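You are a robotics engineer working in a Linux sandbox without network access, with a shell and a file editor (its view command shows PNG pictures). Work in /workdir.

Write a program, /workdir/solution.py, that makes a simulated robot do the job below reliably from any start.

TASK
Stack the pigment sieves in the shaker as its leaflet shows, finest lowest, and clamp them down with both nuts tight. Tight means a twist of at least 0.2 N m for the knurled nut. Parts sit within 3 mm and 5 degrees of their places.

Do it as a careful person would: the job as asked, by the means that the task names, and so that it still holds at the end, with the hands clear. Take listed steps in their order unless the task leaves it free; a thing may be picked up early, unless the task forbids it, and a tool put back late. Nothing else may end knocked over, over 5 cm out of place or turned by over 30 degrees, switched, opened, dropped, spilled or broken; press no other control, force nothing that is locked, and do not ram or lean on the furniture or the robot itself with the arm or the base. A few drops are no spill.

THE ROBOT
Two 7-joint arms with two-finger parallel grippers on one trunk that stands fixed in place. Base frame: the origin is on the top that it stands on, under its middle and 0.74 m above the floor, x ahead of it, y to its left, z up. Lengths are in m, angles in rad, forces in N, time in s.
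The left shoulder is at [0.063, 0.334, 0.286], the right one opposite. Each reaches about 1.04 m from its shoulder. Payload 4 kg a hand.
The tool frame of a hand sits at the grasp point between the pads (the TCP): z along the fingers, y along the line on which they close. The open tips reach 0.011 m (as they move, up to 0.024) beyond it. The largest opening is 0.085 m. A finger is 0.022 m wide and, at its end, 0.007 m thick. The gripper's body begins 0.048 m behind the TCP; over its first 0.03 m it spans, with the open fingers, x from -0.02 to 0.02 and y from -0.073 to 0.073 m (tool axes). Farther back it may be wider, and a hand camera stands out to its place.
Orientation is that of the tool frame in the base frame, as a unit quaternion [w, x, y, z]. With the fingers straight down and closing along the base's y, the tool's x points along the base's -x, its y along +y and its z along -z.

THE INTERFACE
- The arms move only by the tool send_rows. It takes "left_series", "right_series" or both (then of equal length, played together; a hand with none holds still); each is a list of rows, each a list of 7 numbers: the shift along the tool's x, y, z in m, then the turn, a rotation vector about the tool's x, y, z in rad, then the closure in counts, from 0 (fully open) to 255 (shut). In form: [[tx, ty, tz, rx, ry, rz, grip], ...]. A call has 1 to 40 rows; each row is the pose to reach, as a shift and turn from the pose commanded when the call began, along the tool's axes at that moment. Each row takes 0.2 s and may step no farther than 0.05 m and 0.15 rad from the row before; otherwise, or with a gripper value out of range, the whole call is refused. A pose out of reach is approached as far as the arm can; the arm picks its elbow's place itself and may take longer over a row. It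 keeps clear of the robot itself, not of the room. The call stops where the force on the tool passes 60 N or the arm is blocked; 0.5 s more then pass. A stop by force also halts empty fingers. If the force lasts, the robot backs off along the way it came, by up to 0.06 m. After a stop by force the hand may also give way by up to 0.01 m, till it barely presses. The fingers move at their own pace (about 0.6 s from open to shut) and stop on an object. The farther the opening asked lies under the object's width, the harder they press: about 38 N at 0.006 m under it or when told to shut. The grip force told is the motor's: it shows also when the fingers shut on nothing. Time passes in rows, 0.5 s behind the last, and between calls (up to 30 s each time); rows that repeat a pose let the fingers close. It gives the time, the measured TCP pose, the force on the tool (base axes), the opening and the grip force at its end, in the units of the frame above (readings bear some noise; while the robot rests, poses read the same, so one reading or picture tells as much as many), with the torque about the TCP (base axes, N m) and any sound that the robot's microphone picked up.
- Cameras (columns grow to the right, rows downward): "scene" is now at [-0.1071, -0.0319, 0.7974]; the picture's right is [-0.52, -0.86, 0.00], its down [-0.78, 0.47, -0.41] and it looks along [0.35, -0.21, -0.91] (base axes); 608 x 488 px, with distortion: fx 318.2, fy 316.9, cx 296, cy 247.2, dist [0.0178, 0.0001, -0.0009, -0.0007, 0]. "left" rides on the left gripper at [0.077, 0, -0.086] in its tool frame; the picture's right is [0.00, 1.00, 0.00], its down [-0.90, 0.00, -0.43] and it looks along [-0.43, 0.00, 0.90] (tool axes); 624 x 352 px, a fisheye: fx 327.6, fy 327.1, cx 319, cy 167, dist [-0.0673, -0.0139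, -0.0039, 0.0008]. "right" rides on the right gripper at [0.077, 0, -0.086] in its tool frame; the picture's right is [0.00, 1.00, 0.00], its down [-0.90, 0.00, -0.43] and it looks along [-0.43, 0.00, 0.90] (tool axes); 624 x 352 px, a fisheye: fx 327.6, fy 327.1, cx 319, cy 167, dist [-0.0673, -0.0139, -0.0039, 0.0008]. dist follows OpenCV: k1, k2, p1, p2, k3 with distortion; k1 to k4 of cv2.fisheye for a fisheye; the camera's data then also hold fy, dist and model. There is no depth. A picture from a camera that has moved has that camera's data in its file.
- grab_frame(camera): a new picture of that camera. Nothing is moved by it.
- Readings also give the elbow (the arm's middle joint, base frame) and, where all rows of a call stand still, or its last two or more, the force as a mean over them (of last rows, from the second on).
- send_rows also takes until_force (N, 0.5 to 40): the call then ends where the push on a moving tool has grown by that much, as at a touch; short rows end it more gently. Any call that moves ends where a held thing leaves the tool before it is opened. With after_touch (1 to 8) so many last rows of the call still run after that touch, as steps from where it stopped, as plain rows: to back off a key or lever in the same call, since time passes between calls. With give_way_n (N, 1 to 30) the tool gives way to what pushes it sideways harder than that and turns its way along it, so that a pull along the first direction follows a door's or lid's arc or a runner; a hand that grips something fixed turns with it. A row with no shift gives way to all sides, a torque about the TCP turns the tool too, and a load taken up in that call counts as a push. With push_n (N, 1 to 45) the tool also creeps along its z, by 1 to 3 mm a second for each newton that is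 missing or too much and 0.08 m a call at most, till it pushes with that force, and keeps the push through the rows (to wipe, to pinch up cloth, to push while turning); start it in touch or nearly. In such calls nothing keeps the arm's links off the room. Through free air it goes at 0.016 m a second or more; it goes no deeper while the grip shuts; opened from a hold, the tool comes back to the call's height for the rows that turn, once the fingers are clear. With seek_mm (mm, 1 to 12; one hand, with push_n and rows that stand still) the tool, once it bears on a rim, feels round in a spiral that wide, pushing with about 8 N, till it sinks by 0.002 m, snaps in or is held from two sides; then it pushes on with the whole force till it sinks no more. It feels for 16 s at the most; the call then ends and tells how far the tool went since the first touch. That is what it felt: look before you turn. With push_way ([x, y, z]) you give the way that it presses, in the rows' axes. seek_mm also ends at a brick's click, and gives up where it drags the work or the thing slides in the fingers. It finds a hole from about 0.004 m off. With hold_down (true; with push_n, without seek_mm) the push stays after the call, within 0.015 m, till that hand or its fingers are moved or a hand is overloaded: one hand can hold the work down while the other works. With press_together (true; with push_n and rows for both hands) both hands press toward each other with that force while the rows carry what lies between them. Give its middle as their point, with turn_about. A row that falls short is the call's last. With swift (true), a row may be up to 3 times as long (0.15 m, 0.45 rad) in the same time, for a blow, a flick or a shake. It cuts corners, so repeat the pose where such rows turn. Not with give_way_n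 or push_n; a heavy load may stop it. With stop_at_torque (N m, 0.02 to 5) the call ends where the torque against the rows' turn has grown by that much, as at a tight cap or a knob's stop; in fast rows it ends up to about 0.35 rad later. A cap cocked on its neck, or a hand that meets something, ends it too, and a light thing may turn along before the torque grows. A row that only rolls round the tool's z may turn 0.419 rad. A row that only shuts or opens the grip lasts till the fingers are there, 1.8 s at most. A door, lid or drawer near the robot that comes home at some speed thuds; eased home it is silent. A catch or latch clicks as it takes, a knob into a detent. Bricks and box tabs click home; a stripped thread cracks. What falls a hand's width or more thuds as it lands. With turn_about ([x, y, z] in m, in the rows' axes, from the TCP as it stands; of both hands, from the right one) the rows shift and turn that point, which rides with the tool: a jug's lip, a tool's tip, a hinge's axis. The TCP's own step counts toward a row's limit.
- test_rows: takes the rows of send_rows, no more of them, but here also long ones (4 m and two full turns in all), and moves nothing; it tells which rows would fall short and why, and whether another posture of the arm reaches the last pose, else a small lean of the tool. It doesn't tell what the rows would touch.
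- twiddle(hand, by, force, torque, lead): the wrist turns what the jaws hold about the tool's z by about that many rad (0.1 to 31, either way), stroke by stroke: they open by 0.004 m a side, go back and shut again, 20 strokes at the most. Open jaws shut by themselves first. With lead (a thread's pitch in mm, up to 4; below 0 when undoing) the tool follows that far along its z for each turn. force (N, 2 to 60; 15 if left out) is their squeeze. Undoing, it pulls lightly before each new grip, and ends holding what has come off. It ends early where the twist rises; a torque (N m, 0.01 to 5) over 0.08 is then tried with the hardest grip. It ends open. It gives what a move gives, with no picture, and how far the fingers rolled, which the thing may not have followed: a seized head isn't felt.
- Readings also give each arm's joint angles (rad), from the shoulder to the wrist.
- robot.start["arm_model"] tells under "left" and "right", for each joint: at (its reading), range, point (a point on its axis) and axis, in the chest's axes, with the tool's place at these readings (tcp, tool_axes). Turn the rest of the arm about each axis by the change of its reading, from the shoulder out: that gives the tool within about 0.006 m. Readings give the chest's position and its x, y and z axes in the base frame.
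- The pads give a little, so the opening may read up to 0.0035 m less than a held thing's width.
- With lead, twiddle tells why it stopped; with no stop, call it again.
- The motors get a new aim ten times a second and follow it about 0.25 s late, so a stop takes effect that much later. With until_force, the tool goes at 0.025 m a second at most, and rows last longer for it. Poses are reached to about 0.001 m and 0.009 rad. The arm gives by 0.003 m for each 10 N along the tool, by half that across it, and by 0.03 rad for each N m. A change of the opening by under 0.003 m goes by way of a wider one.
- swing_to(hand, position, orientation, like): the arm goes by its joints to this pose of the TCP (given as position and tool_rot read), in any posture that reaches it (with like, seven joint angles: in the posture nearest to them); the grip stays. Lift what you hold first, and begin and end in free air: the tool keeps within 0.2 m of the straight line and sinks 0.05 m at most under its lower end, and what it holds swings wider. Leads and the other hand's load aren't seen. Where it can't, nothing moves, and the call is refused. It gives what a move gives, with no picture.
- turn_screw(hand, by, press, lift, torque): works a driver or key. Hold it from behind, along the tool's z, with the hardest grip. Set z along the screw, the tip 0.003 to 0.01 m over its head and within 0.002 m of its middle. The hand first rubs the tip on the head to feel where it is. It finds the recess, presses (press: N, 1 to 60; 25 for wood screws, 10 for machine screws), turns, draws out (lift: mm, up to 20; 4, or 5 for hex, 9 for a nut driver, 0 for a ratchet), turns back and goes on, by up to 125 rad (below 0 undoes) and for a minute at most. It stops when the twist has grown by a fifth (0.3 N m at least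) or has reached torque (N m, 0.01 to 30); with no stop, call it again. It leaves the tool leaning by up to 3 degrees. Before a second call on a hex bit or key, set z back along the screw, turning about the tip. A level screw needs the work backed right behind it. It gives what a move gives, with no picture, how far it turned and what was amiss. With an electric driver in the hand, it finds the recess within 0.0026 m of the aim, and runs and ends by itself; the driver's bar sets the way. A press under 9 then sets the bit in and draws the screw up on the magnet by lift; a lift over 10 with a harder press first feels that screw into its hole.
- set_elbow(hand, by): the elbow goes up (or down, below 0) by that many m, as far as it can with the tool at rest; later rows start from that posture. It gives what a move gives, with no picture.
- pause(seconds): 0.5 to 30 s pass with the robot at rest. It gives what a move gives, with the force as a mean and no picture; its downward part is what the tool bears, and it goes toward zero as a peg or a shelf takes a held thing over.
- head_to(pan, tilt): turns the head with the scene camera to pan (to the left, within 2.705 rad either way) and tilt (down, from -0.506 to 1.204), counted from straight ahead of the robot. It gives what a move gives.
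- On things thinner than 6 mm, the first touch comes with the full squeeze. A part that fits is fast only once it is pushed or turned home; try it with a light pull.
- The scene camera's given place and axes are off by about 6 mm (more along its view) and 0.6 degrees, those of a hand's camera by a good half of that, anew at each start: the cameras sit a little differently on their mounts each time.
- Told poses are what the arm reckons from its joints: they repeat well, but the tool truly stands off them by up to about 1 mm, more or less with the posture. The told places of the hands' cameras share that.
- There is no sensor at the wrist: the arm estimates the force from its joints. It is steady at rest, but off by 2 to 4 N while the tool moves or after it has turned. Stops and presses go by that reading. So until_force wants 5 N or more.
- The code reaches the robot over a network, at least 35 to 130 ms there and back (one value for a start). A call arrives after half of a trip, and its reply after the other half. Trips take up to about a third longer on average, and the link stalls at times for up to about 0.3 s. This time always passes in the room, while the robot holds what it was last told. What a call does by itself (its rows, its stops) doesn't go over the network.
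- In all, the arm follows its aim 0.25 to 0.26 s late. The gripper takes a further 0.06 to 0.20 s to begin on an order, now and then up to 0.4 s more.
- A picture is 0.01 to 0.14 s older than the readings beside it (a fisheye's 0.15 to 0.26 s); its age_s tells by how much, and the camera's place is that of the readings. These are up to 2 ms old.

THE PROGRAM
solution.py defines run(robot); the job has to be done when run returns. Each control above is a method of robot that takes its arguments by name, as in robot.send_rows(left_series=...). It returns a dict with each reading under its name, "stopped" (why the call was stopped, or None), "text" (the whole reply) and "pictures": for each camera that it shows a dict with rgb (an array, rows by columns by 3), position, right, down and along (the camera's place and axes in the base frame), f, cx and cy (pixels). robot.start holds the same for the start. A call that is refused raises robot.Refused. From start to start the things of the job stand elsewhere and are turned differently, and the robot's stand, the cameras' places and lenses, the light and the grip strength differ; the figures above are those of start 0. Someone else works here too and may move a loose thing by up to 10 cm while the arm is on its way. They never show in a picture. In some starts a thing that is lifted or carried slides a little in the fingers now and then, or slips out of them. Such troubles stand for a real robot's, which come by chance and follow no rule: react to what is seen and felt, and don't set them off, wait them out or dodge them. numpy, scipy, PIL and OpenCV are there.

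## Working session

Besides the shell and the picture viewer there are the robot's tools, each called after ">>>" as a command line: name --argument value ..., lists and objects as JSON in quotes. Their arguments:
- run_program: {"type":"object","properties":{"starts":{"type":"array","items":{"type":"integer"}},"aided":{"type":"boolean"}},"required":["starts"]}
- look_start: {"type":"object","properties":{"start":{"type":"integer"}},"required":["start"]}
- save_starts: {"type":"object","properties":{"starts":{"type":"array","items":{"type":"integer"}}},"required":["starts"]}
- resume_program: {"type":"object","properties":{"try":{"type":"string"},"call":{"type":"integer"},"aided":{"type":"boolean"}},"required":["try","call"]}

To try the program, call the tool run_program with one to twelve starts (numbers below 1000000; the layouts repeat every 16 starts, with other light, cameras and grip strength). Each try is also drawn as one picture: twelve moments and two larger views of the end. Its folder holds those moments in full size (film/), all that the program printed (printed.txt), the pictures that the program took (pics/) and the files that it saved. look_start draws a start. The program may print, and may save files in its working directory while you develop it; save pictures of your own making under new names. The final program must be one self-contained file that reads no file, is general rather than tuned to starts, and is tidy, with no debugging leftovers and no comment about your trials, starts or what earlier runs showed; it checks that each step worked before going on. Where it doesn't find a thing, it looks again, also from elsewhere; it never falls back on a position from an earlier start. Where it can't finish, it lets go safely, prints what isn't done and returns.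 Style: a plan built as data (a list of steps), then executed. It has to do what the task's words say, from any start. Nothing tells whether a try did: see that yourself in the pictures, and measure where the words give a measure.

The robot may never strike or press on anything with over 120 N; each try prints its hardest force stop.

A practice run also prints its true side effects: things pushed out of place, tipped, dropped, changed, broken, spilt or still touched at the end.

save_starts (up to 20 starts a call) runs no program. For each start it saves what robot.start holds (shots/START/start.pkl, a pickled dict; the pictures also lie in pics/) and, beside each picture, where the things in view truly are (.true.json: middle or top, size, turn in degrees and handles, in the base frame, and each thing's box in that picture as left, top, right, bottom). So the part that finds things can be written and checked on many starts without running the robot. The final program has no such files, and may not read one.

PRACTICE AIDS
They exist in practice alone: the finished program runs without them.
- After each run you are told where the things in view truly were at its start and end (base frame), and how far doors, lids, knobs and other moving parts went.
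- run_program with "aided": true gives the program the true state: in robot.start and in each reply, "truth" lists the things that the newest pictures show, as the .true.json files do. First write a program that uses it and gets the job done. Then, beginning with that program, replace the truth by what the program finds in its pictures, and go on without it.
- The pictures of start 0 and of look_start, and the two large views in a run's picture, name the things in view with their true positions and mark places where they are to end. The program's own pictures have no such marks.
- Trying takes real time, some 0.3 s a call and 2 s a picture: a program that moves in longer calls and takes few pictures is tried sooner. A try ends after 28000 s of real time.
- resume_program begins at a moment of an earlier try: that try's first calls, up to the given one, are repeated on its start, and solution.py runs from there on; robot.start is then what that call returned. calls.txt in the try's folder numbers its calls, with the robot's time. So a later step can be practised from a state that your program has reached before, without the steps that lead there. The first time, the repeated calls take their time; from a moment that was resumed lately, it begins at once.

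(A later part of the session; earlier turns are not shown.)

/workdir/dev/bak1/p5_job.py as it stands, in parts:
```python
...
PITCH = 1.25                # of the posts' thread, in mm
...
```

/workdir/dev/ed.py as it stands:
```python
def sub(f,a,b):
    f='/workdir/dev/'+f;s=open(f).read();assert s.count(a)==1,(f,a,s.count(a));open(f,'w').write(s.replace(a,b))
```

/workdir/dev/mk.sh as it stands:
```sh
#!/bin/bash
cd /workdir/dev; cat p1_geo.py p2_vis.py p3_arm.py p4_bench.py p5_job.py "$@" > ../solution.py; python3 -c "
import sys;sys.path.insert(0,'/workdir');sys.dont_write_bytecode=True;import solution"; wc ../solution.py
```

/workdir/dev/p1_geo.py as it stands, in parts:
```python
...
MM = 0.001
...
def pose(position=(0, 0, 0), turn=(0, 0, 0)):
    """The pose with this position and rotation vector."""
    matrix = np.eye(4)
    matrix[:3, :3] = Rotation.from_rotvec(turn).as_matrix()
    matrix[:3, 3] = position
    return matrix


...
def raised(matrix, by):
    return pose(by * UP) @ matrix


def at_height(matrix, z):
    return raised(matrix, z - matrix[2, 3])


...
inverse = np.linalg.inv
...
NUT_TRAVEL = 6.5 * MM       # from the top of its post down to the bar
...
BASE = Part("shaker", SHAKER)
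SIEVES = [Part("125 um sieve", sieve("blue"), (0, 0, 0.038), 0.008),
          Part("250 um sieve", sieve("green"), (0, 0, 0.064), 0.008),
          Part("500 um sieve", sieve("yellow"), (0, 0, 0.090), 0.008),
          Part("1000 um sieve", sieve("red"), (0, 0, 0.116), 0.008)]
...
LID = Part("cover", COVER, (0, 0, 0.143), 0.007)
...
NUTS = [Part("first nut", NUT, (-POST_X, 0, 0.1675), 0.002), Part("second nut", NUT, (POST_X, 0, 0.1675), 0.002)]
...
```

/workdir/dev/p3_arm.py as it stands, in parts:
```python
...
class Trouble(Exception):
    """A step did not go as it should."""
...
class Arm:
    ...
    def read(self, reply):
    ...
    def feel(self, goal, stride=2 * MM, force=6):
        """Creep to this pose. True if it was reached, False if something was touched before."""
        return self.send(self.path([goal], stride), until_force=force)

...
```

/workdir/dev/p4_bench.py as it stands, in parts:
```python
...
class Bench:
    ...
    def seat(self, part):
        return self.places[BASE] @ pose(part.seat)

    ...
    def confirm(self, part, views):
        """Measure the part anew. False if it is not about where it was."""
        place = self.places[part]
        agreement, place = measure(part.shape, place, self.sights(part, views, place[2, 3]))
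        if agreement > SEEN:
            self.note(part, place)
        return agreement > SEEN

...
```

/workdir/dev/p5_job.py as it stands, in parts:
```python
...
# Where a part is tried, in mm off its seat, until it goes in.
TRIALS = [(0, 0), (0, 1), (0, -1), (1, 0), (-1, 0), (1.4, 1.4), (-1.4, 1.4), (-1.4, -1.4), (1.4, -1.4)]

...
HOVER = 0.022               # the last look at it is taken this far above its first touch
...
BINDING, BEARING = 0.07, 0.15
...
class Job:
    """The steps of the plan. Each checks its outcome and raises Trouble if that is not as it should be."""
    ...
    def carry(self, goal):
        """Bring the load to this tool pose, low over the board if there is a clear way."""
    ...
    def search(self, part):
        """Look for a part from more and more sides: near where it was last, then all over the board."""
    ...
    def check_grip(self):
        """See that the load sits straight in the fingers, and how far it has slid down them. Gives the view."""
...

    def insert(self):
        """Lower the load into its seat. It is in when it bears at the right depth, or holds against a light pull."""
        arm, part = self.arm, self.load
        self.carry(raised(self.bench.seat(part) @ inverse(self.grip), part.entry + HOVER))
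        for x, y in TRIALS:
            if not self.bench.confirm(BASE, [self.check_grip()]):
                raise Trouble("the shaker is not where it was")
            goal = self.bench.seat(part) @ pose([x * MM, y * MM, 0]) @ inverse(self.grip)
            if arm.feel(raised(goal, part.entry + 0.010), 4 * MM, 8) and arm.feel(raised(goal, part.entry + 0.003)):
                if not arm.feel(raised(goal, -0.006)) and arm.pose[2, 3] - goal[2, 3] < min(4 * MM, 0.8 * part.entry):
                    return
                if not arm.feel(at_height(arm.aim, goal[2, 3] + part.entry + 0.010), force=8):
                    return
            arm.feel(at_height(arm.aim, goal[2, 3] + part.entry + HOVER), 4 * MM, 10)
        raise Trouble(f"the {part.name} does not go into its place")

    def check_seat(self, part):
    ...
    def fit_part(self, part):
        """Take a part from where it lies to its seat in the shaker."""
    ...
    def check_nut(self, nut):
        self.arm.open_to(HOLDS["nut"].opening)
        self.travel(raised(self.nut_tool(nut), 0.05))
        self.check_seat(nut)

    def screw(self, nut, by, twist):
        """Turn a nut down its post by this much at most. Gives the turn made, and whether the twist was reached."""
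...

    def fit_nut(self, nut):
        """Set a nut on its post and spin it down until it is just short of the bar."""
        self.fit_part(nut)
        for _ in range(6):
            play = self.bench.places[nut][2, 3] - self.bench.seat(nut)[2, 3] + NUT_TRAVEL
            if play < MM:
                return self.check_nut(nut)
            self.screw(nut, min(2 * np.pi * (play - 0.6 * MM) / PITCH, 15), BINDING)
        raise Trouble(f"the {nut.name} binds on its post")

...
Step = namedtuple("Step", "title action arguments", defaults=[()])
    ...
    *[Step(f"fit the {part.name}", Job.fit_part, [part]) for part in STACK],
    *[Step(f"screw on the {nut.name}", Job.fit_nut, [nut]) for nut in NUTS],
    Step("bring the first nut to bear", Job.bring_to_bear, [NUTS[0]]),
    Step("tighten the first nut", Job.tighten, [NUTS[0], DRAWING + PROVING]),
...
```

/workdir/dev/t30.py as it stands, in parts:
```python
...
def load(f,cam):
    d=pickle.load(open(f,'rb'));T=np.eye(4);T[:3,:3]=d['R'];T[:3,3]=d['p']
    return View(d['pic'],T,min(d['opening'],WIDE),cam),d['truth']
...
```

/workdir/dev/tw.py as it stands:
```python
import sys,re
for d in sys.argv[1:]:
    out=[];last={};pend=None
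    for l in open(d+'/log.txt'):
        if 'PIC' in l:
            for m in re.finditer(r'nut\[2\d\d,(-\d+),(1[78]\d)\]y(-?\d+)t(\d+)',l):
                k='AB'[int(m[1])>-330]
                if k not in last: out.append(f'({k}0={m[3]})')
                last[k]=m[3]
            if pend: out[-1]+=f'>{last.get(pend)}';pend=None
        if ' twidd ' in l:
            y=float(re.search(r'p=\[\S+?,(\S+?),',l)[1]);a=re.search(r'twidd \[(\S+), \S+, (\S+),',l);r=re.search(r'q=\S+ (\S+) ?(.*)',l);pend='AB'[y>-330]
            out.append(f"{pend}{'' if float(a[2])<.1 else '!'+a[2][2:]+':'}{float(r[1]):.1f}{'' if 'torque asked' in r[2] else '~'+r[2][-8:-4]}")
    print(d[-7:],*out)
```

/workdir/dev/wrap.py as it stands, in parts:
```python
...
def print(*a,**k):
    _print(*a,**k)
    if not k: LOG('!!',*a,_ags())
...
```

```bash
cd /workdir/dev && cat > q9.py <<'E'
import sys,glob,pickle,numpy as np
for R in sys.argv[1:]:
    fs=sorted(glob.glob(R+'/*.pkl'))
    if not fs: continue
    got={}
    for f in fs[::-1][:6]:
        for t in pickle.load(open(f,'rb'))['truth'] or []:
            if 'centre' not in t: continue
            c=np.array(t['centre'])*1e3
            if abs(c[0]-271)<10 and abs(c[1]+330)<10:
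                k=t['name'].split()[-1]+(str(int(round((c[2]-38)/26))) if t['name'].endswith('test sieve') else '')
                got.setdefault(k,c)
    if 'base' in got and 'cover' in got:
        print(R[-11:],got['base'][:2],*[f"{k}{np.round(got[k][:2]-got['base'][:2],1).tolist()}".replace(' ','').replace('sieve','s') for k in ('pan','sieve1','sieve2','sieve3','sieve4','cover','bar') if k in got])
E
python3 q9.py ../runs/027_* ../runs/028_* ../runs/030_* ../runs/026_*; python3 - <<'E'
import pickle,glob
f=sorted(glob.glob('/workdir/runs/027_start51/*.pkl'))[-1]
for t in pickle.load(open(f,'rb'))['truth']: print(t)
E
```

```text
027_start34 [ 271. -330.] pan[0.0,0.0] s1[1.0,0.0] s2[0.0,0.0] s3[0.0,0.0] s4[0.0,-1.0] cover[1.0,-1.0] bar[1.0,-1.0]
027_start44 [ 271. -330.] pan[0.0,0.0] s1[1.0,0.0] s2[1.0,0.0] s3[1.0,0.0] s4[0.0,0.0] cover[1.0,0.0] bar[1.0,-1.0]
027_start45 [ 270. -330.] pan[0.0,0.0] s1[0.0,0.0] s2[0.0,0.0] s3[0.0,0.0] s4[0.0,-1.0] cover[1.0,0.0] bar[1.0,-1.0]
027_start46 [ 271. -330.] pan[0.0,0.0] s1[0.0,-1.0] s2[0.0,-1.0] s3[0.0,-1.0] s4[0.0,-2.0] cover[0.0,-1.0] bar[1.0,-1.0]
027_start47 [ 271. -330.] pan[1.0,0.0] s1[1.0,-1.0] s2[1.0,-1.0] s3[1.0,-1.0] s4[2.0,-1.0] cover[2.0,-2.0] bar[1.0,-1.0]
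027_start48 [ 271. -330.] pan[0.0,0.0] s1[0.0,0.0] s2[0.0,-1.0] s3[0.0,0.0] s4[0.0,-1.0] cover[0.0,-2.0] bar[1.0,-1.0]
027_start50 [ 271. -330.] pan[1.0,0.0] s1[1.0,0.0] s2[1.0,-1.0] s3[1.0,-1.0] s4[1.0,-1.0] cover[1.0,-2.0] bar[1.0,-1.0]
027_start51 [ 272. -330.] pan[0.0,0.0] s1[1.0,-1.0] s2[1.0,-2.0] s3[1.0,-2.0] s4[1.0,-2.0] cover[1.0,-2.0] bar[0.0,-1.0]
027_start52 [ 271. -330.] pan[1.0,0.0] s1[1.0,0.0] s2[1.0,0.0] s3[1.0,0.0] s4[0.0,0.0] cover[1.0,0.0] bar[1.0,-1.0]
027_start53 [ 270. -330.] pan[1.0,0.0] s1[1.0,0.0] s2[1.0,0.0] s3[1.0,-1.0] s4[1.0,-1.0] cover[2.0,-1.0] bar[1.0,-1.0]
028_start46 [ 271. -330.] pan[1.0,0.0] s1[1.0,-1.0] s2[0.0,-1.0] s3[0.0,-1.0] s4[1.0,-1.0] cover[1.0,-1.0] bar[1.0,-1.0]
028_start47 [ 271. -330.] pan[0.0,0.0] s1[1.0,0.0] s2[0.0,0.0] s3[1.0,0.0] s4[1.0,0.0] cover[1.0,-1.0] bar[1.0,-1.0]
028_start54 [ 272. -330.] pan[-1.0,0.0] s1[0.0,0.0] s2[0.0,-1.0] s3[0.0,0.0] s4[-1.0,-1.0] cover[0.0,0.0] bar[0.0,-1.0]
028_start55 [ 272. -330.] pan[0.0,0.0] s1[0.0,0.0] s2[0.0,0.0] s3[0.0,-1.0] s4[0.0,-1.0] cover[0.0,-1.0] bar[0.0,-1.0]
028_start56 [ 271. -330.] pan[0.0,0.0] s1[0.0,0.0] s2[1.0,-1.0] s3[1.0,-1.0] s4[0.0,-1.0] cover[1.0,-1.0] bar[1.0,-1.0]
028_start57 [ 271. -330.] pan[0.0,0.0] s1[0.0,0.0] s2[0.0,0.0] s3[0.0,0.0] s4[0.0,0.0] cover[1.0,0.0]
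030_start57 [ 271. -330.] pan[0.0,0.0] s1[0.0,0.0] s2[0.0,0.0] s3[-1.0,0.0] s4[0.0,0.0] cover[0.0,0.0] bar[0.0,0.0]
030_start59 [ 271. -330.] pan[0.0,0.0] s1[-1.0,0.0] s2[-2.0,0.0] s3[-3.0,0.0] s4[-2.0,0.0] cover[-1.0,0.0] bar[0.0,-1.0]
030_start61 [ 271. -330.] pan[0.0,0.0] s1[0.0,0.0] s2[0.0,0.0] s3[0.0,0.0] s4[0.0,0.0] cover[0.0,0.0] bar[0.0,0.0]
030_start62 [ 271. -330.] pan[0.0,0.0] s1[-1.0,0.0] s2[-1.0,0.0] s3[-1.0,0.0] s4[0.0,-1.0] cover[0.0,-1.0] bar[0.0,0.0]
030_start63 [ 271. -330.] pan[-1.0,0.0] s1[-2.0,0.0] s2[-2.0,0.0] s3[-1.0,0.0] s4[-1.0,0.0] cover[0.0,0.0] bar[-1.0,0.0]
030_start64 [ 271. -330.] pan[0.0,1.0] s1[0.0,1.0] s2[0.0,1.0] s3[0.0,1.0] s4[0.0,0.0] cover[0.0,0.0] bar[0.0,1.0]
026_start33 [ 271. -326.] pan[0.0,0.0] s1[1.0,0.0] s2[1.0,0.0] s3[1.0,0.0] s4[0.0,0.0] cover[1.0,0.0] bar[1.0,-1.0]
026_start35 [ 271. -330.] pan[1.0,0.0] s1[1.0,0.0] s2[1.0,-1.0] s3[2.0,-1.0] s4[1.0,-1.0] cover[2.0,-1.0] bar[1.0,-1.0]
026_start36 [ 270. -330.] pan[0.0,0.0] s1[0.0,0.0] s2[1.0,-1.0] s3[1.0,-1.0] s4[1.0,-1.0] cover[1.0,-1.0] bar[1.0,-1.0]
026_start37 [ 272. -330.] pan[0.0,0.0] s1[0.0,0.0] s2[-1.0,0.0] s3[0.0,0.0] s4[0.0,0.0] cover[1.0,0.0] bar[0.0,-1.0]
026_start38 [ 271. -330.] pan[1.0,-1.0] s1[0.0,-1.0] s2[0.0,-1.0] s3[0.0,-1.0] s4[1.0,-1.0] cover[0.0,-1.0] bar[1.0,-1.0]
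026_start40 [ 271. -330.] pan[0.0,0.0] s1[0.0,0.0] s2[0.0,-1.0] s3[0.0,0.0] s4[0.0,-1.0] cover[0.0,-1.0] bar[1.0,-1.0]
026_start41 [ 271. -330.] pan[0.0,0.0] s1[0.0,0.0] s2[0.0,-2.0] s3[0.0,-2.0] s4[0.0,-2.0] cover[1.0,-2.0] bar[1.0,-1.0]
{'name': 'catch pan', 'centre': [0.272, -0.33, 0.037], 'size': [0.076, 0.076, 0.034], 'yaw': 90.0, 'tilt': 0, 'foot_top_z': [0.02, 0.055]}
{'name': 'test sieve', 'centre': [0.273, -0.331, 0.063], 'size': [0.076, 0.076, 0.034], 'yaw': 90.0, 'tilt': 0, 'foot_top_z': [0.046, 0.081]}
{'name': 'test sieve', 'centre': [0.273, -0.332, 0.089], 'size': [0.076, 0.076, 0.034], 'yaw': 90.0, 'tilt': 0, 'foot_top_z': [0.072, 0.107]}
{'name': 'test sieve', 'centre': [0.273, -0.332, 0.115], 'size': [0.076, 0.076, 0.034], 'yaw': 90.0, 'tilt': 0, 'foot_top_z': [0.098, 0.133]}
{'name': 'test sieve', 'centre': [0.273, -0.332, 0.141], 'size': [0.076, 0.076, 0.034], 'yaw': 90.0, 'tilt': 0, 'foot_top_z': [0.124, 0.159]}
{'name': 'sieve cover', 'centre': [0.273, -0.332, 0.168], 'size': [0.076, 0.076, 0.034], 'yaw': 89.0, 'tilt': 0, 'foot_top_z': [0.151, 0.185]}
{'name': 'clamp bar', 'centre': [0.272, -0.331, 0.165], 'size': [0.15, 0.028, 0.008], 'yaw': 90.0, 'tilt': 0, 'foot_top_z': [0.161, 0.17]}
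{'name': 'knurled nut', 'centre': [0.271, -0.39, 0.176], 'size': [0.026, 0.026, 0.015], 'yaw': 46.0, 'tilt': 0, 'foot_top_z': [0.169, 0.184]}
{'name': 'knurled nut', 'centre': [0.272, -0.27, 0.177], 'size': [0.026, 0.026, 0.015], 'yaw': -61.0, 'tilt': 0, 'foot_top_z': [0.17, 0.185]}
{'name': 'sieve shaker base', 'centre': [0.272, -0.33, 0.094], 'size': [0.16, 0.1, 0.169], 'yaw': 90.0, 'tilt': 0, 'foot_top_z': [0.009, 0.179]}
{'name': 'sieve board', 'centre': [0.301, -0.33, 0.01], 'size': [0.62, 0.33, 0.019], 'yaw': 90.0, 'tilt': 0, 'foot_top_z': [0.0, 0.019]}
{'name': 'empty paint tube', 'centre': [0.211, 0.098, 0.045], 'size': [0.02, 0.02, 0.082], 'yaw': 90.0, 'tilt': 0, 'foot_top_z': [0.004, 0.086]}
{'name': 'leaflet', 'centre': [-0.14, -0.298, 0.133], 'size': [0.42, 0.193, 0.265], 'yaw': 89.0, 'tilt': 0, 'foot_top_z': [0.0, 0.265]}
{'name': 'brass nozzle', 'centre': [0.211, 0.158, 0.029], 'size': [0.052, 0.052, 0.041], 'yaw': 90.0, 'tilt': 0, 'foot_top_z': [0.008, 0.049]}
{'name': 'brass screw cap', 'centre': [0.206, 0.44, 0.008], 'size': [0.056, 0.056, 0.015], 'yaw': -90.0, 'tilt': 0, 'foot_top_z': [0.0, 0.015]}
{'name': 'palm knob', 'centre': [0.211, 0.51, 0.012], 'size': [0.036, 0.036, 0.024], 'yaw': -90.0, 'tilt': 0, 'foot_top_z': [0.0, 0.025]}
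```

```bash
cd /workdir/dev && cat > q10.py <<'E'
import sys,glob,pickle,numpy as np,re
for R in sys.argv[1:]:
    L=open(R+'/log.txt').read().splitlines();print('==',R[-11:])
    prev=None;tw=''
    for l in L:
        if ' twidd ' in l:
            y=float(re.search(r'p=\[\S+?,(\S+?),',l)[1]);a=re.search(r'twidd \[(\S+), \S+, (\S+),',l);r=re.search(r'q=\S+ (\S+) ?(.*)',l)
            tw+=f"{'AB'[y>-330]}{a[2]}:{float(r[1]):.1f} "
        m=re.match(r'#(\d+) PIC',l)
        if not m: continue
        got={}
        for t in pickle.load(open(f'{R}/{int(m[1]):03d}.pkl','rb'))['truth'] or []:
            if 'centre' not in t: continue
            c=np.array(t['centre'])*1e3
            if abs(c[0]-271)<10 and abs(c[1]+330)<10 and c[2]<171:
                k=t['name'].split()[-1]+(str(int(round((c[2]-38)/26))) if t['name'].endswith('test sieve') else '')
                got[k]=c
        if 'cover' in got:
            s=' '.join(f"{k[0]}{int(round(got[k][0]-271))},{int(round(got[k][1]+330))}" for k in ('base','pan','sieve1','sieve2','sieve3','sieve4','cover','bar') if k in got)
            if s!=prev: print(f'{tw:45}',s);tw=''
            prev=s
E
python3 q10.py ../runs/027_start{47,48,50,51,53} ../runs/026_start{35,41}
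```

```text
== 027_start47
                                              b0,0 p1,0 s0,0 s0,0 s0,0 s1,0 c0,0
                                              b0,0 p1,0 s0,0 s0,0 s0,0 s1,0 c0,0 b1,0
                                              b0,0 p1,0 s0,-1 s0,-1 s0,0 s1,0 c0,0 b1,0
A0.07:15.0                                    b0,0 p1,0 s0,-1 s0,-1 s0,0 s1,0 c0,-1 b1,0
A0.07:14.7                                    b0,0 p1,0 s0,-1 s0,-1 s0,-1 s1,-1 c1,-1 b1,-1
                                              b0,0 p1,0 s0,-1 s1,-1 s0,-1 s1,-1 c1,-1 b0,-1
B0.07:15.0                                    b0,0 p1,0 s1,-1 s1,-1 s1,-1 s1,-1 c1,-1 b0,-1
B0.07:14.7                                    b0,0 p1,0 s1,0 s1,-1 s1,-1 s2,0 c1,-1 b1,-1
A0.15:9.9                                     b0,0 p1,0 s1,0 s1,-1 s1,-1 s1,-1 c1,-2 b1,-1
A0.4:2.1                                      b0,0 p1,1 s1,0 s1,-1 s1,-1 s1,-1 c1,-2 b1,-1
A0.4:3.1                                      b0,0 p1,0 s0,0 s1,-1 s1,-1 s1,-1 c1,-2 b1,-1
A0.4:0.8 B0.15:6.1                            b0,0 p1,0 s1,-1 s1,-1 s1,-1 s2,-1 c2,-2 b1,-1
== 027_start48
                                              b0,0 p0,0 s-1,0 s0,0 s0,0 s0,0 c0,0
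                                              b0,0 p0,0 s-1,0 s0,0 s0,0 s-1,0 c0,0
                                              b0,0 p0,0 s-1,0 s0,0 s0,0 s0,0 c0,0 b0,1
                                              b0,0 p-1,0 s-1,0 s0,0 s-1,0 s-1,0 c0,0 b0,1
A0.07:15.0                                    b0,0 p-1,0 s-1,0 s0,-1 s-1,0 s-1,-1 c0,-1 b0,0
A0.07:14.7                                    b0,0 p-1,0 s-1,-1 s0,-1 s-1,-1 s-1,-1 c0,-2 b0,-1
                                              b0,0 p-1,0 s-1,0 s0,-1 s-1,-1 s-1,-1 c0,-2 b0,-1
B0.07:15.0                                    b0,0 p-1,0 s-1,0 s0,-1 s-1,0 s-1,-1 c0,-2 b0,-1
B0.07:14.7                                    b0,0 p-1,0 s-1,0 s0,0 s-1,0 s-1,-1 c0,-1 b0,0
A0.15:10.1                                    b0,0 p0,0 s-1,0 s0,-1 s0,-1 s-1,-2 c0,-2 b0,-1
A0.4:3.1                                      b0,0 p-1,1 s-1,0 s0,-1 s0,0 s0,-2 c0,-2 b0,-1
A0.4:3.8                                      b0,0 p-1,0 s-1,0 s0,-1 s0,-1 s0,-2 c0,-2 b0,-1
A0.4:3.1                                      b0,0 p-1,0 s-1,0 s0,-1 s0,-1 s-1,-2 c0,-2 b0,-1
A0.3:0.4                                      b0,0 p-1,0 s-1,0 s0,-1 s0,-1 s0,-2 c0,-2 b0,-1
B0.15:6.0                                     b0,0 p0,0 s0,0 s0,-1 s0,-1 s0,-2 c0,-2 b1,-1
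B0.4:4.0                                      b0,0 p0,0 s0,-1 s0,-1 s0,-1 s0,-2 c0,-2 b1,-1
B0.4:4.0                                      b0,0 p0,0 s0,0 s0,-1 s0,-1 s0,-2 c0,-2 b1,-1
B0.4:4.0                                      b0,0 p0,0 s0,0 s0,-1 s0,0 s0,-1 c0,-2 b1,-1
B0.3:0.8 A0.3:0.4                             b0,0 p0,0 s0,0 s0,-1 s0,-1 s0,-2 c0,-2 b1,-1
                                              b0,0 p0,0 s0,0 s0,-1 s0,0 s0,-1 c0,-2 b1,-1
== 027_start50
                                              b0,0 p0,-1 s0,0 s0,0 s0,0 s0,0 c0,0
                                              b0,0 p0,-1 s0,0 s0,0 s0,0 s0,0 c0,0 b0,0
                                              b0,0 p0,-1 s0,0 s0,-1 s0,0 s0,0 c0,-1 b0,0
A0.07:15.0                                    b0,0 p0,-1 s0,0 s0,-1 s0,-1 s0,-1 c0,-1 b0,-1
A0.07:14.7                                    b0,0 p0,-1 s0,-1 s0,-1 s0,-1 s0,-1 c0,-1 b0,-1
                                              b0,0 p0,-1 s0,0 s0,-1 s0,-1 s0,-1 c0,-2 b0,-1
B0.07:15.0                                    b0,0 p0,-1 s0,0 s0,-1 s0,-1 s0,-1 c0,-1 b0,-1
B0.07:14.7 A0.15:9.5                          b0,0 p1,0 s0,0 s0,-1 s0,-1 s0,-1 c1,-2 b0,-1
A0.4:1.7                                      b0,0 p1,0 s1,0 s0,-1 s1,-1 s0,-1 c1,-2 b1,-1
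A0.4:0.0 B0.15:5.3                            b0,0 p1,0 s1,0 s1,-1 s1,-1 s1,-1 c1,-2 b1,-1
B0.4:2.0                                      b0,0 p1,-1 s1,0 s1,-1 s1,-1 s1,-1 c1,-2 b1,-1
B0.4:0.0                                      b0,0 p1,0 s1,0 s1,-1 s1,-1 s1,-1 c1,-2 b1,-1
A0.3:0.0                                      b0,0 p1,-1 s1,0 s1,-1 s1,-1 s1,-1 c1,-2 b1,-1
                                              b0,0 p1,0 s1,0 s1,-1 s1,-1 s1,-1 c1,-2 b1,-1
== 027_start51
                                              b0,0 p0,0 s0,0 s0,0 s0,0 s0,0 c1,0
                                              b0,0 p0,0 s0,0 s0,0 s0,0 s0,0 c1,0 b1,0
                                              b0,0 p1,-1 s2,-1 s1,-2 s2,-1 s1,-1 c2,-1 b1,-1
A0.07:15.0 A0.07:14.7                         b0,0 p1,-1 s2,-1 s1,-2 s2,-2 s1,-2 c2,-1 b1,-1
                                              b0,0 p1,-1 s2,-1 s1,-2 s2,-1 s1,-2 c2,-1 b1,-1
B0.07:15.0                                    b0,0 p1,0 s2,-1 s1,-1 s2,-1 s1,-1 c2,-1 b1,0
B0.07:14.7                                    b1,0 p1,0 s2,0 s2,-1 s2,-1 s1,-1 c2,-1 b1,0
A0.15:9.5                                     b1,0 p1,0 s2,0 s2,-1 s2,-1 s1,-2 c2,-2 b1,-1
A0.4:2.6 A0.4:0.4 B0.15:4.6                   b1,0 p1,0 s2,-1 s2,-2 s2,-1 s1,-2 c2,-2 b1,-1
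B0.4:2.6                                      b1,0 p1,0 s2,-1 s2,-2 s2,-2 s2,-2 c2,-2 b1,-1
B0.4:0.6 A0.3:0.4                             b1,0 p1,0 s2,-1 s2,-2 s2,-2 s2,-2 c2,-2 b2,-1
                                              b1,0 p1,0 s2,-1 s2,-2 s2,-2 s2,-2 c2,-2 b1,-1
== 027_start53
                                              b0,0 p0,0 s0,0 s0,0 s0,0 s0,0 c1,0
                                              b0,0 p0,0 s0,0 s0,0 s0,0 s0,0 c1,0 b0,0
                                              b0,0 p-1,-1 s0,0 s-1,0 s0,0 s0,0 c1,0 b0,-1
A0.07:15.0                                    b0,0 p-1,-1 s0,0 s-1,0 s0,-1 s0,0 c1,0 b0,-1
A0.07:14.7                                    b0,-1 p-1,-1 s0,0 s-1,0 s0,-1 s0,-1 c1,0 b0,-1
                                              b-1,0 p-1,-1 s0,0 s-1,0 s0,-1 s-1,0 c0,0 b0,-1
B0.07:15.0                                    b-1,0 p-1,-1 s0,0 s-1,0 s0,-1 s0,0 c1,0 b0,-1
B0.07:14.7                                    b-1,0 p-1,-1 s0,0 s-1,0 s0,-1 s0,0 c0,0 b0,-1
A0.15:10.1                                    b-1,0 p-1,0 s0,0 s0,0 s0,-1 s0,-1 c1,-1 b0,-1
A0.4:1.2                                      b-1,0 p-1,0 s0,0 s-1,0 s0,-1 s0,-1 c1,-1 b0,-1
A0.4:0.2                                      b-1,0 p-1,0 s0,0 s0,0 s0,-1 s0,-1 c1,-1 b0,-1
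B0.15:5.3 B0.4:2.6                            b-1,0 p-1,-1 s0,0 s0,0 s0,-1 s0,-1 c1,-1 b0,-1
B0.4:1.0                                      b-1,0 p-1,0 s0,0 s0,0 s0,-1 s0,-1 c1,-1 b0,-1
A0.3:0.4                                      b-1,0 p-1,-1 s0,0 s0,0 s0,-1 s0,-1 c1,-1 b0,-1
                                              b-1,0 p0,-1 s0,0 s0,0 s0,-1 s0,-1 c1,-1 b0,-1
                                              b-1,0 p-1,-1 s0,0 s0,0 s0,-1 s0,-1 c1,-1 b0,-1
                                              b-1,0 p0,0 s0,0 s0,0 s0,-1 s0,-1 c1,-1 b0,-1
== 026_start35
                                              b0,0 p0,0 s0,0 s0,0 s0,0 s0,0 c0,0
                                              b0,0 p0,0 s0,0 s0,0 s0,0 s0,0 c0,0 b0,0
                                              b0,0 p0,0 s0,0 s0,0 s1,0 s0,0 c0,0 b0,0
A0.07:15.0                                    b0,0 p0,-1 s0,0 s0,0 s1,0 s0,0 c1,0 b0,0
A0.07:14.7                                    b0,0 p0,-1 s0,0 s0,-1 s1,-1 s0,-1 c1,-1 b0,-1
                                              b0,0 p0,-1 s0,0 s0,-1 s0,-1 s0,-1 c0,-1 b0,-1
B0.07:15.0                                    b0,0 p0,0 s0,0 s0,-1 s1,-1 s0,0 c1,-1 b0,-1
B0.07:14.7                                    b0,0 p0,0 s1,0 s0,0 s1,-1 s0,0 c1,-1 b0,0
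A0.15:9.8                                     b0,0 p0,0 s1,0 s0,0 s1,-1 s1,-1 c1,-1 b0,-1
A0.4:3.1                                      b0,0 p0,0 s1,0 s0,0 s1,-1 s1,-1 c1,-1 b1,-1
A0.4:0.9                                      b0,0 p0,0 s1,0 s0,0 s1,-1 s1,-1 c1,-2 b1,-1
B0.15:4.1                                     b0,0 p1,0 s1,0 s1,-1 s1,-1 s1,-1 c2,-1 b1,-1
B0.4:3.2                                      b0,0 p1,0 s1,0 s1,-1 s2,-1 s1,-1 c2,-1 b1,-1
== 026_start41
                                              b0,0 p0,0 s0,0 s0,-1 s0,-1 s0,0 c0,0
                                              b0,0 p0,0 s0,0 s0,-1 s0,-1 s0,0 c0,0 b0,0
                                              b0,0 p-1,0 s-1,0 s-1,-1 s-1,-1 s-1,-1 c0,0 b0,0
A0.07:15.0                                    b0,0 p-1,-1 s-1,0 s-1,-1 s-1,-1 s-1,-1 c0,0 b0,0
A0.07:14.7                                    b0,-1 p-1,-1 s-1,0 s-1,-1 s-1,-1 s-1,-1 c0,-1 b0,0
                                              b0,0 p-1,-1 s-1,0 s-1,-1 s-1,-1 s-1,-1 c0,0 b0,0
B0.07:15.0                                    b0,0 p-1,-1 s-1,0 s-1,-1 s-1,-1 s0,-1 c0,0 b0,0
B0.07:14.7                                    b0,0 p-1,0 s-1,0 s0,-1 s0,-1 s0,-1 c0,0 b0,0
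A0.15:9.8                                     b0,0 p-1,0 s0,0 s0,-1 s0,-2 s0,-2 c0,-2 b0,-1
A0.4:1.7                                      b0,0 p-1,0 s0,0 s0,-1 s0,-2 s0,-2 c0,-2 b1,-1
A0.4:0.0                                      b0,0 p0,0 s0,0 s0,-1 s0,-2 s0,-2 c0,-2 b1,-1
B0.15:6.0                                     b0,0 p0,-1 s0,0 s0,-2 s0,-2 s0,-2 c0,-2 b1,-1
B0.4:1.2                                      b0,0 p0,0 s0,0 s0,-2 s0,-2 s0,-2 c1,-2 b1,-1
```

```bash
cd /workdir/dev && n=$(grep -n "== grasp first nut" ../runs/027_start51/log.txt | head -1| cut -d: -f1); sed -n "$((n-8)),$((n+28))p" ../runs/027_start51/log.txt | sed 's/ q=\[[^]]*\]//' | grep -v pause | cut -c1-200;  n=$(grep -n "does not sit" ../runs/030_start59/log.txt | cut -d: -f1); sed -n "$((n+26)),$((n+42))p" ../runs/030_start59/log.txt | sed 's/ q=\[[^]]*\]//' | grep -v pause| cut -c1-150
```

```text
#192 t=344.9 send_ [4, 6] p=[272.2,-330.3,212.8] F=[1.4,-0.7,-3.1] op=28.1 g=38  
#193 t=348.7 send_ [17, 6] p=[271.8,-330.4,186.4] F=[-0.6,-0.8,1.8] op=28.1 g=38  stopped in row 16 (right hand): the force on the tool changed by as much as was asked; the commanded pose now 
#194 t=349.6 send_ [1] p=[271.8,-330.4,186.3] F=[-0.3,-0.8,1.6] op=49.6 g=0  
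#195 t=350.8 send_ [3] p=[271.6,-330.6,236.7] F=[0.4,-2.9,1.7] op=49.6 g=0  
#197 PIC bar[272,-330,166]y90t0
  confirm shaker True [271.7,-330.2,9.0]y90.0t0.0 (a=1.00 d=[0.3,0.1,0,0,0,0.0])
  confirm clamp bar True [272.0,-331.4,162.0]y90.1t0.0 (a=1.00 d=[0.6,-1.2,0,0,0,0.2])
== grasp first nut [0.0,0.0,0.0]y0.0t0.0 [0.0,0.0,27.0]y-90.0t180.0 -> [271.7,-390.2,176.5]y90.0t0.0
#198 t=353.1 send_ [1] p=[271.6,-330.6,236.3] F=[0.3,-2.9,1.8] op=39.6 g=0  
#199 t=358.5 send_ [24] p=[390.9,-474.6,110.8] F=[-0.9,-1.4,2.7] op=39.6 g=0  
#201 PIC
  confirm first nut True [390.9,-474.9,9.0]y90.0t0.0 (a=1.00 d=[-0.6,-0.1,0,0,0,0.0])
#202 t=361.9 send_ [8, 9] p=[391.1,-474.7,70.6] F=[2.3,-0.5,-1.5] op=39.6 g=0  
#203 t=363.9 send_ [7, 8] p=[390.6,-475.2,44.1] F=[0.8,-1.4,0.4] op=39.6 g=0  
#204 t=365.4 send_ [5, 6] p=[391.0,-475.4,36.4] F=[-2.0,0.1,-0.1] op=39.6 g=0  
#205 t=367.0 send_ [1] p=[391.0,-475.4,36.4] F=[-2.0,0.5,-0.1] op=25.7 g=37  
#206 t=368.1 send_ [3] p=[390.6,-475.0,75.5] F=[-2.2,0.1,-0.3] op=25.7 g=38  
#208 PIC nut[390,-474,55]y-90t1
  grip [-0.0,-0.0,27.0]y-90.0t180.0 (a=1.00 d=[0,0,0.2,0,0,0.0]) (a=1.00 d=[0.7,-0.1,-1.0,-0.7,0.4,0.0])
#209 t=373.7 send_ [18] p=[271.8,-389.4,224.0] F=[-4.6,0.7,-0.6] op=25.7 g=38  
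#211 PIC nut[272,-389,204]y-90t1
  grip [-0.0,-0.0,27.0]y-90.0t180.0 (a=0.72 d=[0,-0.1,-0.7,0,0,0.0]) (a=0.89 d=[3.0,-0.1,-3.8,0.2,-0.3,0.0])
  confirm shaker True [271.4,-330.3,9.0]y89.9t0.0 (a=1.00 d=[-0.3,-0.1,0,0,0,-0.1])
#212 t=376.2 send_ [3, 8] p=[271.0,-390.2,212.7] F=[0.2,1.2,0.5] op=25.7 g=37  
#213 t=377.5 send_ [4, 6] p=[271.4,-390.2,205.6] F=[-0.3,-0.2,-0.6] op=25.7 g=38  
#214 t=378.9 send_ [5, 6] p=[271.2,-390.7,203.8] F=[0.1,0.2,-0.3] op=25.7 g=38  stopped in row 4 (right hand): the force on the tool changed by as much as was asked; the commanded pose now l
#215 t=380.2 send_ [5, 8] p=[271.5,-390.7,203.9] F=[-0.3,-0.5,-1.7] op=25.7 g=38  stopped in row 3 (right hand): the force on the tool changed by as much as was asked; the commanded pose now l
#216 t=381.1 send_ [1] p=[271.6,-390.7,203.9] F=[-0.3,-1.0,-0.7] op=39.9 g=0  
#217 t=382.3 send_ [3] p=[271.7,-390.3,254.5] F=[1.3,-1.5,0.1] op=39.9 g=0  
#219 PIC pan[272,-331,38]y90t0 sieve[273,-331,64]y90t0 sieve[272,-332,90]y90t0 sieve[273,-331,116]y90t0 sieve[272,-331,142]y90t0 cover[273,-331,169]y90t0 bar[272,-331,166]y90t0 nut[271,-390,184]y-91t0
  confirm shaker True [271.8,-330.2,9.0]y89.6t0.0 (a=1.00 d=[0.4,0.1,0,0,0,-0.3])
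  confirm first nut True [271.9,-390.5,176.5]y89.9t0.0 (a=0.96 d=[0.6,-0.2,0,0,0,0.0])
#219 PIC sieve[270,-330,172]y90t0
  grip [-0.0,-35.7,37.0]y-0.0t180.0 (a=0.76 d=[0,0.1,1.0,0,0,0.0]) (a=0.94 d=[0.4,0.5,-2.6,-1.6,1.2,0.0])
  confirm shaker True [270.9,-330.5,9.0]y89.8t0.0 (a=1.00 d=[0.1,-0.1,0,0,0,-0.1])
#220 t=384.9 send_ [4, 8] p=[306.6,-330.6,179.6] F=[0.8,-0.4,0.2] op=4.1 g=25  
#221 t=386.3 send_ [4, 6] p=[305.7,-330.5,172.8] F=[-0.5,0.7,-1.3] op=4.1 g=25  
#222 t=388.6 send_ [9, 6] p=[305.5,-331.0,161.9] F=[-0.9,-0.7,0.6] op=4.1 g=25  stopped in row 8 (right hand): the force on the tool changed by as muc
#223 t=389.8 send_ [1] p=[305.5,-331.0,161.9] F=[-0.2,-0.3,0.2] op=30.0 g=0  
#224 t=390.9 send_ [3] p=[305.7,-330.9,211.6] F=[-0.5,-0.6,-0.3] op=30.0 g=0  
#226 PIC sieve[269,-331,142]y90t0
  confirm shaker True [271.0,-330.3,9.0]y89.8t0.0 (a=1.00 d=[0.1,0.2,0,0,0,0.0])
  confirm 1000 um sieve True [269.3,-330.9,125.0]y89.8t0.0 (a=0.75 d=[-1.6,-0.4,0,0,0,0.0]) (a=0.92 d=[-0.3,-0.6,-2.0,1.3,-0.9,0.0])
== grasp cover [0.0,0.0,0.0]y0.0t0.0 [0.0,0.0,36.0]y-90.0t180.0 -> [271.0,-330.3,152.0]y89.8t0.0
#227 t=393.3 send_ [1] p=[305.8,-330.8,211.6] F=[0.1,-0.6,0.5] op=42.0 g=0  
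#228 t=398.7 send_ [24] p=[200.7,-574.6,120.3] F=[-1.7,-1.4,0.7] op=42.0 g=0  
```

```bash
cd /workdir/dev && mkdir -p bak5 && cp p*.py bak5/ && python3 - <<'E'
from ed import sub
sub('p5_job.py','''    def insert(self):
        """Lower the load into its seat. It is in when it bears at the right depth, or holds against a light pull."""
        arm, part = self.arm, self.load
        self.carry(raised(self.bench.seat(part) @ inverse(self.grip), part.entry + HOVER))
        for x, y in TRIALS:
            if not self.bench.confirm(BASE, [self.check_grip()]):
                raise Trouble("the shaker is not where it was")
            goal = self.bench.seat(part) @ pose([x * MM, y * MM, 0]) @ inverse(self.grip)
            if arm.feel(raised(goal, part.entry + 0.010), 4 * MM, 8) and arm.feel(raised(goal, part.entry + 0.003)):
                if not arm.feel(raised(goal, -0.006)) and arm.pose[2, 3] - goal[2, 3] < min(4 * MM, 0.8 * part.entry):
                    return
                if not arm.feel(at_height(arm.aim, goal[2, 3] + part.entry + 0.010), force=8):
                    return
            arm.feel(at_height(arm.aim, goal[2, 3] + part.entry + HOVER), 4 * MM, 10)
        raise Trouble(f"the {part.name} does not go into its place")
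''','''    def goes_in(self, goal):
        """Lower the load. It is in when it bears at the right depth, or holds against a light pull."""
        arm, entry = self.arm, self.load.entry
        if not (arm.feel(raised(goal, entry + 0.010), 4 * MM, 8) and arm.feel(raised(goal, entry + 0.003))):
            return False
        if not arm.feel(raised(goal, -0.006)) and arm.pose[2, 3] - goal[2, 3] < min(4 * MM, 0.8 * entry):
            return True
        return not arm.feel(at_height(arm.aim, goal[2, 3] + entry + 0.010), force=8)

    def insert(self):
        """Bring the load into its seat."""
        arm, part = self.arm, self.load
        self.carry(raised(self.bench.seat(part) @ inverse(self.grip), part.entry + HOVER))
        for x, y in TRIALS:
            if not self.bench.confirm(BASE, [self.check_grip()]):
                raise Trouble("the shaker is not where it was")
            goal = self.bench.seat(part) @ inverse(self.grip)
            if self.goes_in(pose([x * MM, y * MM, 0]) @ goal):
                if part in (*SIEVES, LID) and (x or y):
                    arm.feel(at_height(goal, arm.aim[2, 3]))    # draws a leaning stack straight
                return
            arm.feel(at_height(arm.aim, goal[2, 3] + part.entry + HOVER), 4 * MM, 10)
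        raise Trouble(f"the {part.name} does not go into its place")
''')
sub('p5_job.py','TRIALS = [(0, 0), (0, 1), (0, -1), (1, 0), (-1, 0),','TRIALS = [(0, 0), (-1, 0), (1, 0), (0, -1), (0, 1),')
sub('p5_job.py','''    def fit_nut(self, nut):
        """Set a nut on its post and spin it down until it is just short of the bar."""
        self.fit_part(nut)
        for _ in range(6):
            play = self.bench.places[nut][2, 3] - self.bench.seat(nut)[2, 3] + NUT_TRAVEL
            if play < MM:
                return self.check_nut(nut)
            self.screw(nut, min(2 * np.pi * (play - 0.6 * MM) / PITCH, 15), BINDING)
''','''    def fit_nut(self, nut, gap):
        """Set a nut on its post and spin it down until this gap is left above the bar."""
        self.fit_part(nut)
        for _ in range(6):
            way = self.bench.places[nut][2, 3] - self.bench.seat(nut)[2, 3] + NUT_TRAVEL - gap
            if way < 0.4 * MM:
                return self.check_nut(nut)
            self.screw(nut, min(2 * np.pi * way / PITCH, 16), BINDING)
''')
sub('p5_job.py','''    *[Step(f"screw on the {nut.name}", Job.fit_nut, [nut]) for nut in NUTS],
''','''    Step("screw on the first nut", Job.fit_nut, [NUTS[0], 0.6 * MM]),
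    Step("screw on the second nut", Job.fit_nut, [NUTS[1], 0.0]),
''')
E
./mk.sh wrap.py; python3 tw.py ../runs/027_*; cat x_probe.py
```

```text
 1375  8092 68124 ../solution.py
start34 (A0=-90) A15.0~>131 A14.7~>10 (B0=-90) B15.0~>130 B14.7~>10 A!15:11.2~>72 A!15:0.9>24 A!4:3.1>22 A!4:3.1>22 A!4:3.1>23 A!3:0.0>23 B!15:6.0>9 B!4:2.6>-62 B!4:0.9>-62 A!3:0.0>23
start44 (A0=-90) A15.0~>131 A14.7~>10 (B0=-91) B15.0~>131 B14.7~>9 A!15:10.5>110 A!4:1.7>21 A!4:0.0>21 B!15:6.1>13 B!4:3.1>-61 B!4:0.8>-61 A!3:0.0>22
start45 (A0=-113) A15.0~>108 A14.7~>-9 (B0=-90) B15.0~>130 B14.7~>8 A!15:9.8>103 A!4:1.2>36 A!4:0.5>36 B!15:4.3>108 B!4:2.7>-61 B!4:0.0>-61 A!3:0.0>35
start46 (A0=-94) A15.0~>127 A14.7~>2 (B0=-90) B15.0~>130 B14.7~>10 A!15:10.1>117 A!4:1.6>33 A!4:0.7>33 B!15:3.3>153 B!4:3.1>-62 B!4:1.0>-62 A!3:0.0>34
start47 (A0=-90) A15.0~>131 A14.7~>10 (B0=-91) B15.0~>129 B14.7~>7 A!15:9.9>127 A!4:2.1>27 A!4:3.1>27 A!4:0.8>27 B!15:6.1>-22 B!4:1.0>-63 A!3:0.0>27
start48 (A0=-90) A15.0~>131 A14.7~>10 (B0=-90) B15.0~>131 B14.7~>10 A!15:10.1>136 A!4:3.1>47 A!4:3.8>47 A!4:3.1>48 A!3:0.4>47 B!15:6.0>7 B!4:4.0~>-61 B!4:4.0~>-61 B!4:4.0~>-61 B!3:0.8>-61 A!3:0.4>48
start50 (A0=-101) A15.0~>110 A14.7~>-8 (B0=-91) B15.0~>130 B14.7~>8 A!15:9.5>149 A!4:1.7>65 A!4:0.0>65 B!15:5.3>68 B!4:2.0>-62 B!4:0.0>-63 A!3:0.0>65
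start51 (A0=-91) A15.0~>131 A14.7~>11 (B0=-90) B15.0~>131 B14.7~>11 A!15:9.5>158 A!4:2.6>47 A!4:0.4>46 B!15:4.6>88 B!4:2.6>-61 B!4:0.6>-61 A!3:0.4>46
start52 (A0=-90) A15.0~>131 A14.7~>10 (B0=-90) B15.0~>131 B14.7~>11 A!15:10.3>108 A!4:3.0>34 A!4:0.7>34 B!15:5.9>15 B!4:2.7>-61 B!4:0.8>-61 A!3:0.0>35
start53 (A0=-90) A15.0~>130 A14.7~>9 (B0=-90) B15.0~>130 B14.7~>10 A!15:10.1>111 A!4:1.2>48 A!4:0.2>44 B!15:5.3>56 B!4:2.6>-60 B!4:1.0>-61 A!3:0.4>44
# ---- dev only: after the job, twists each nut with the full grip to see whether it still gives
def _probe(self):
    arm=self.arm
    for nut in NUTS:
        self.check_nut(nut)
        arm.feel(self.nut_tool(nut),5*MM,9)
        def yaw():
            t=arm.robot.grab_frame(camera='right')['truth']
            return [x['yaw'] for x in t if x['name']=='knurled nut' and abs(x['centre'][1]-arm.pose[1,3])<.02][0],[(x['yaw'],x['centre']) for x in t if 'shaker' in x['name']]
        ys=[yaw()[0]];T=arm.aim;tq=[]
        for k in range(2):
            arm.move(T@pose(turn=[0,0,-.6]));arm.open_to(0)
            r=arm.call('send_rows',right_series=[[0,0,0,0,0,.1*k,255] for k in range(1,13)])
            arm.closure=arm.counts(.036);o=arm.call('send_rows',right_series=[[0]*6+[arm.closure]])
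            y,s=yaw();ys.append(y);tq.append(round(r['right_torque'][2]-o['right_torque'][2],2))
        LOG('## probe',nut.name,ys,tq,s,r['right_gripper_force'],r['text'].split('head pan')[1][22:].replace('\n',' '))
PLAN.append(Step('probe',_probe))
```

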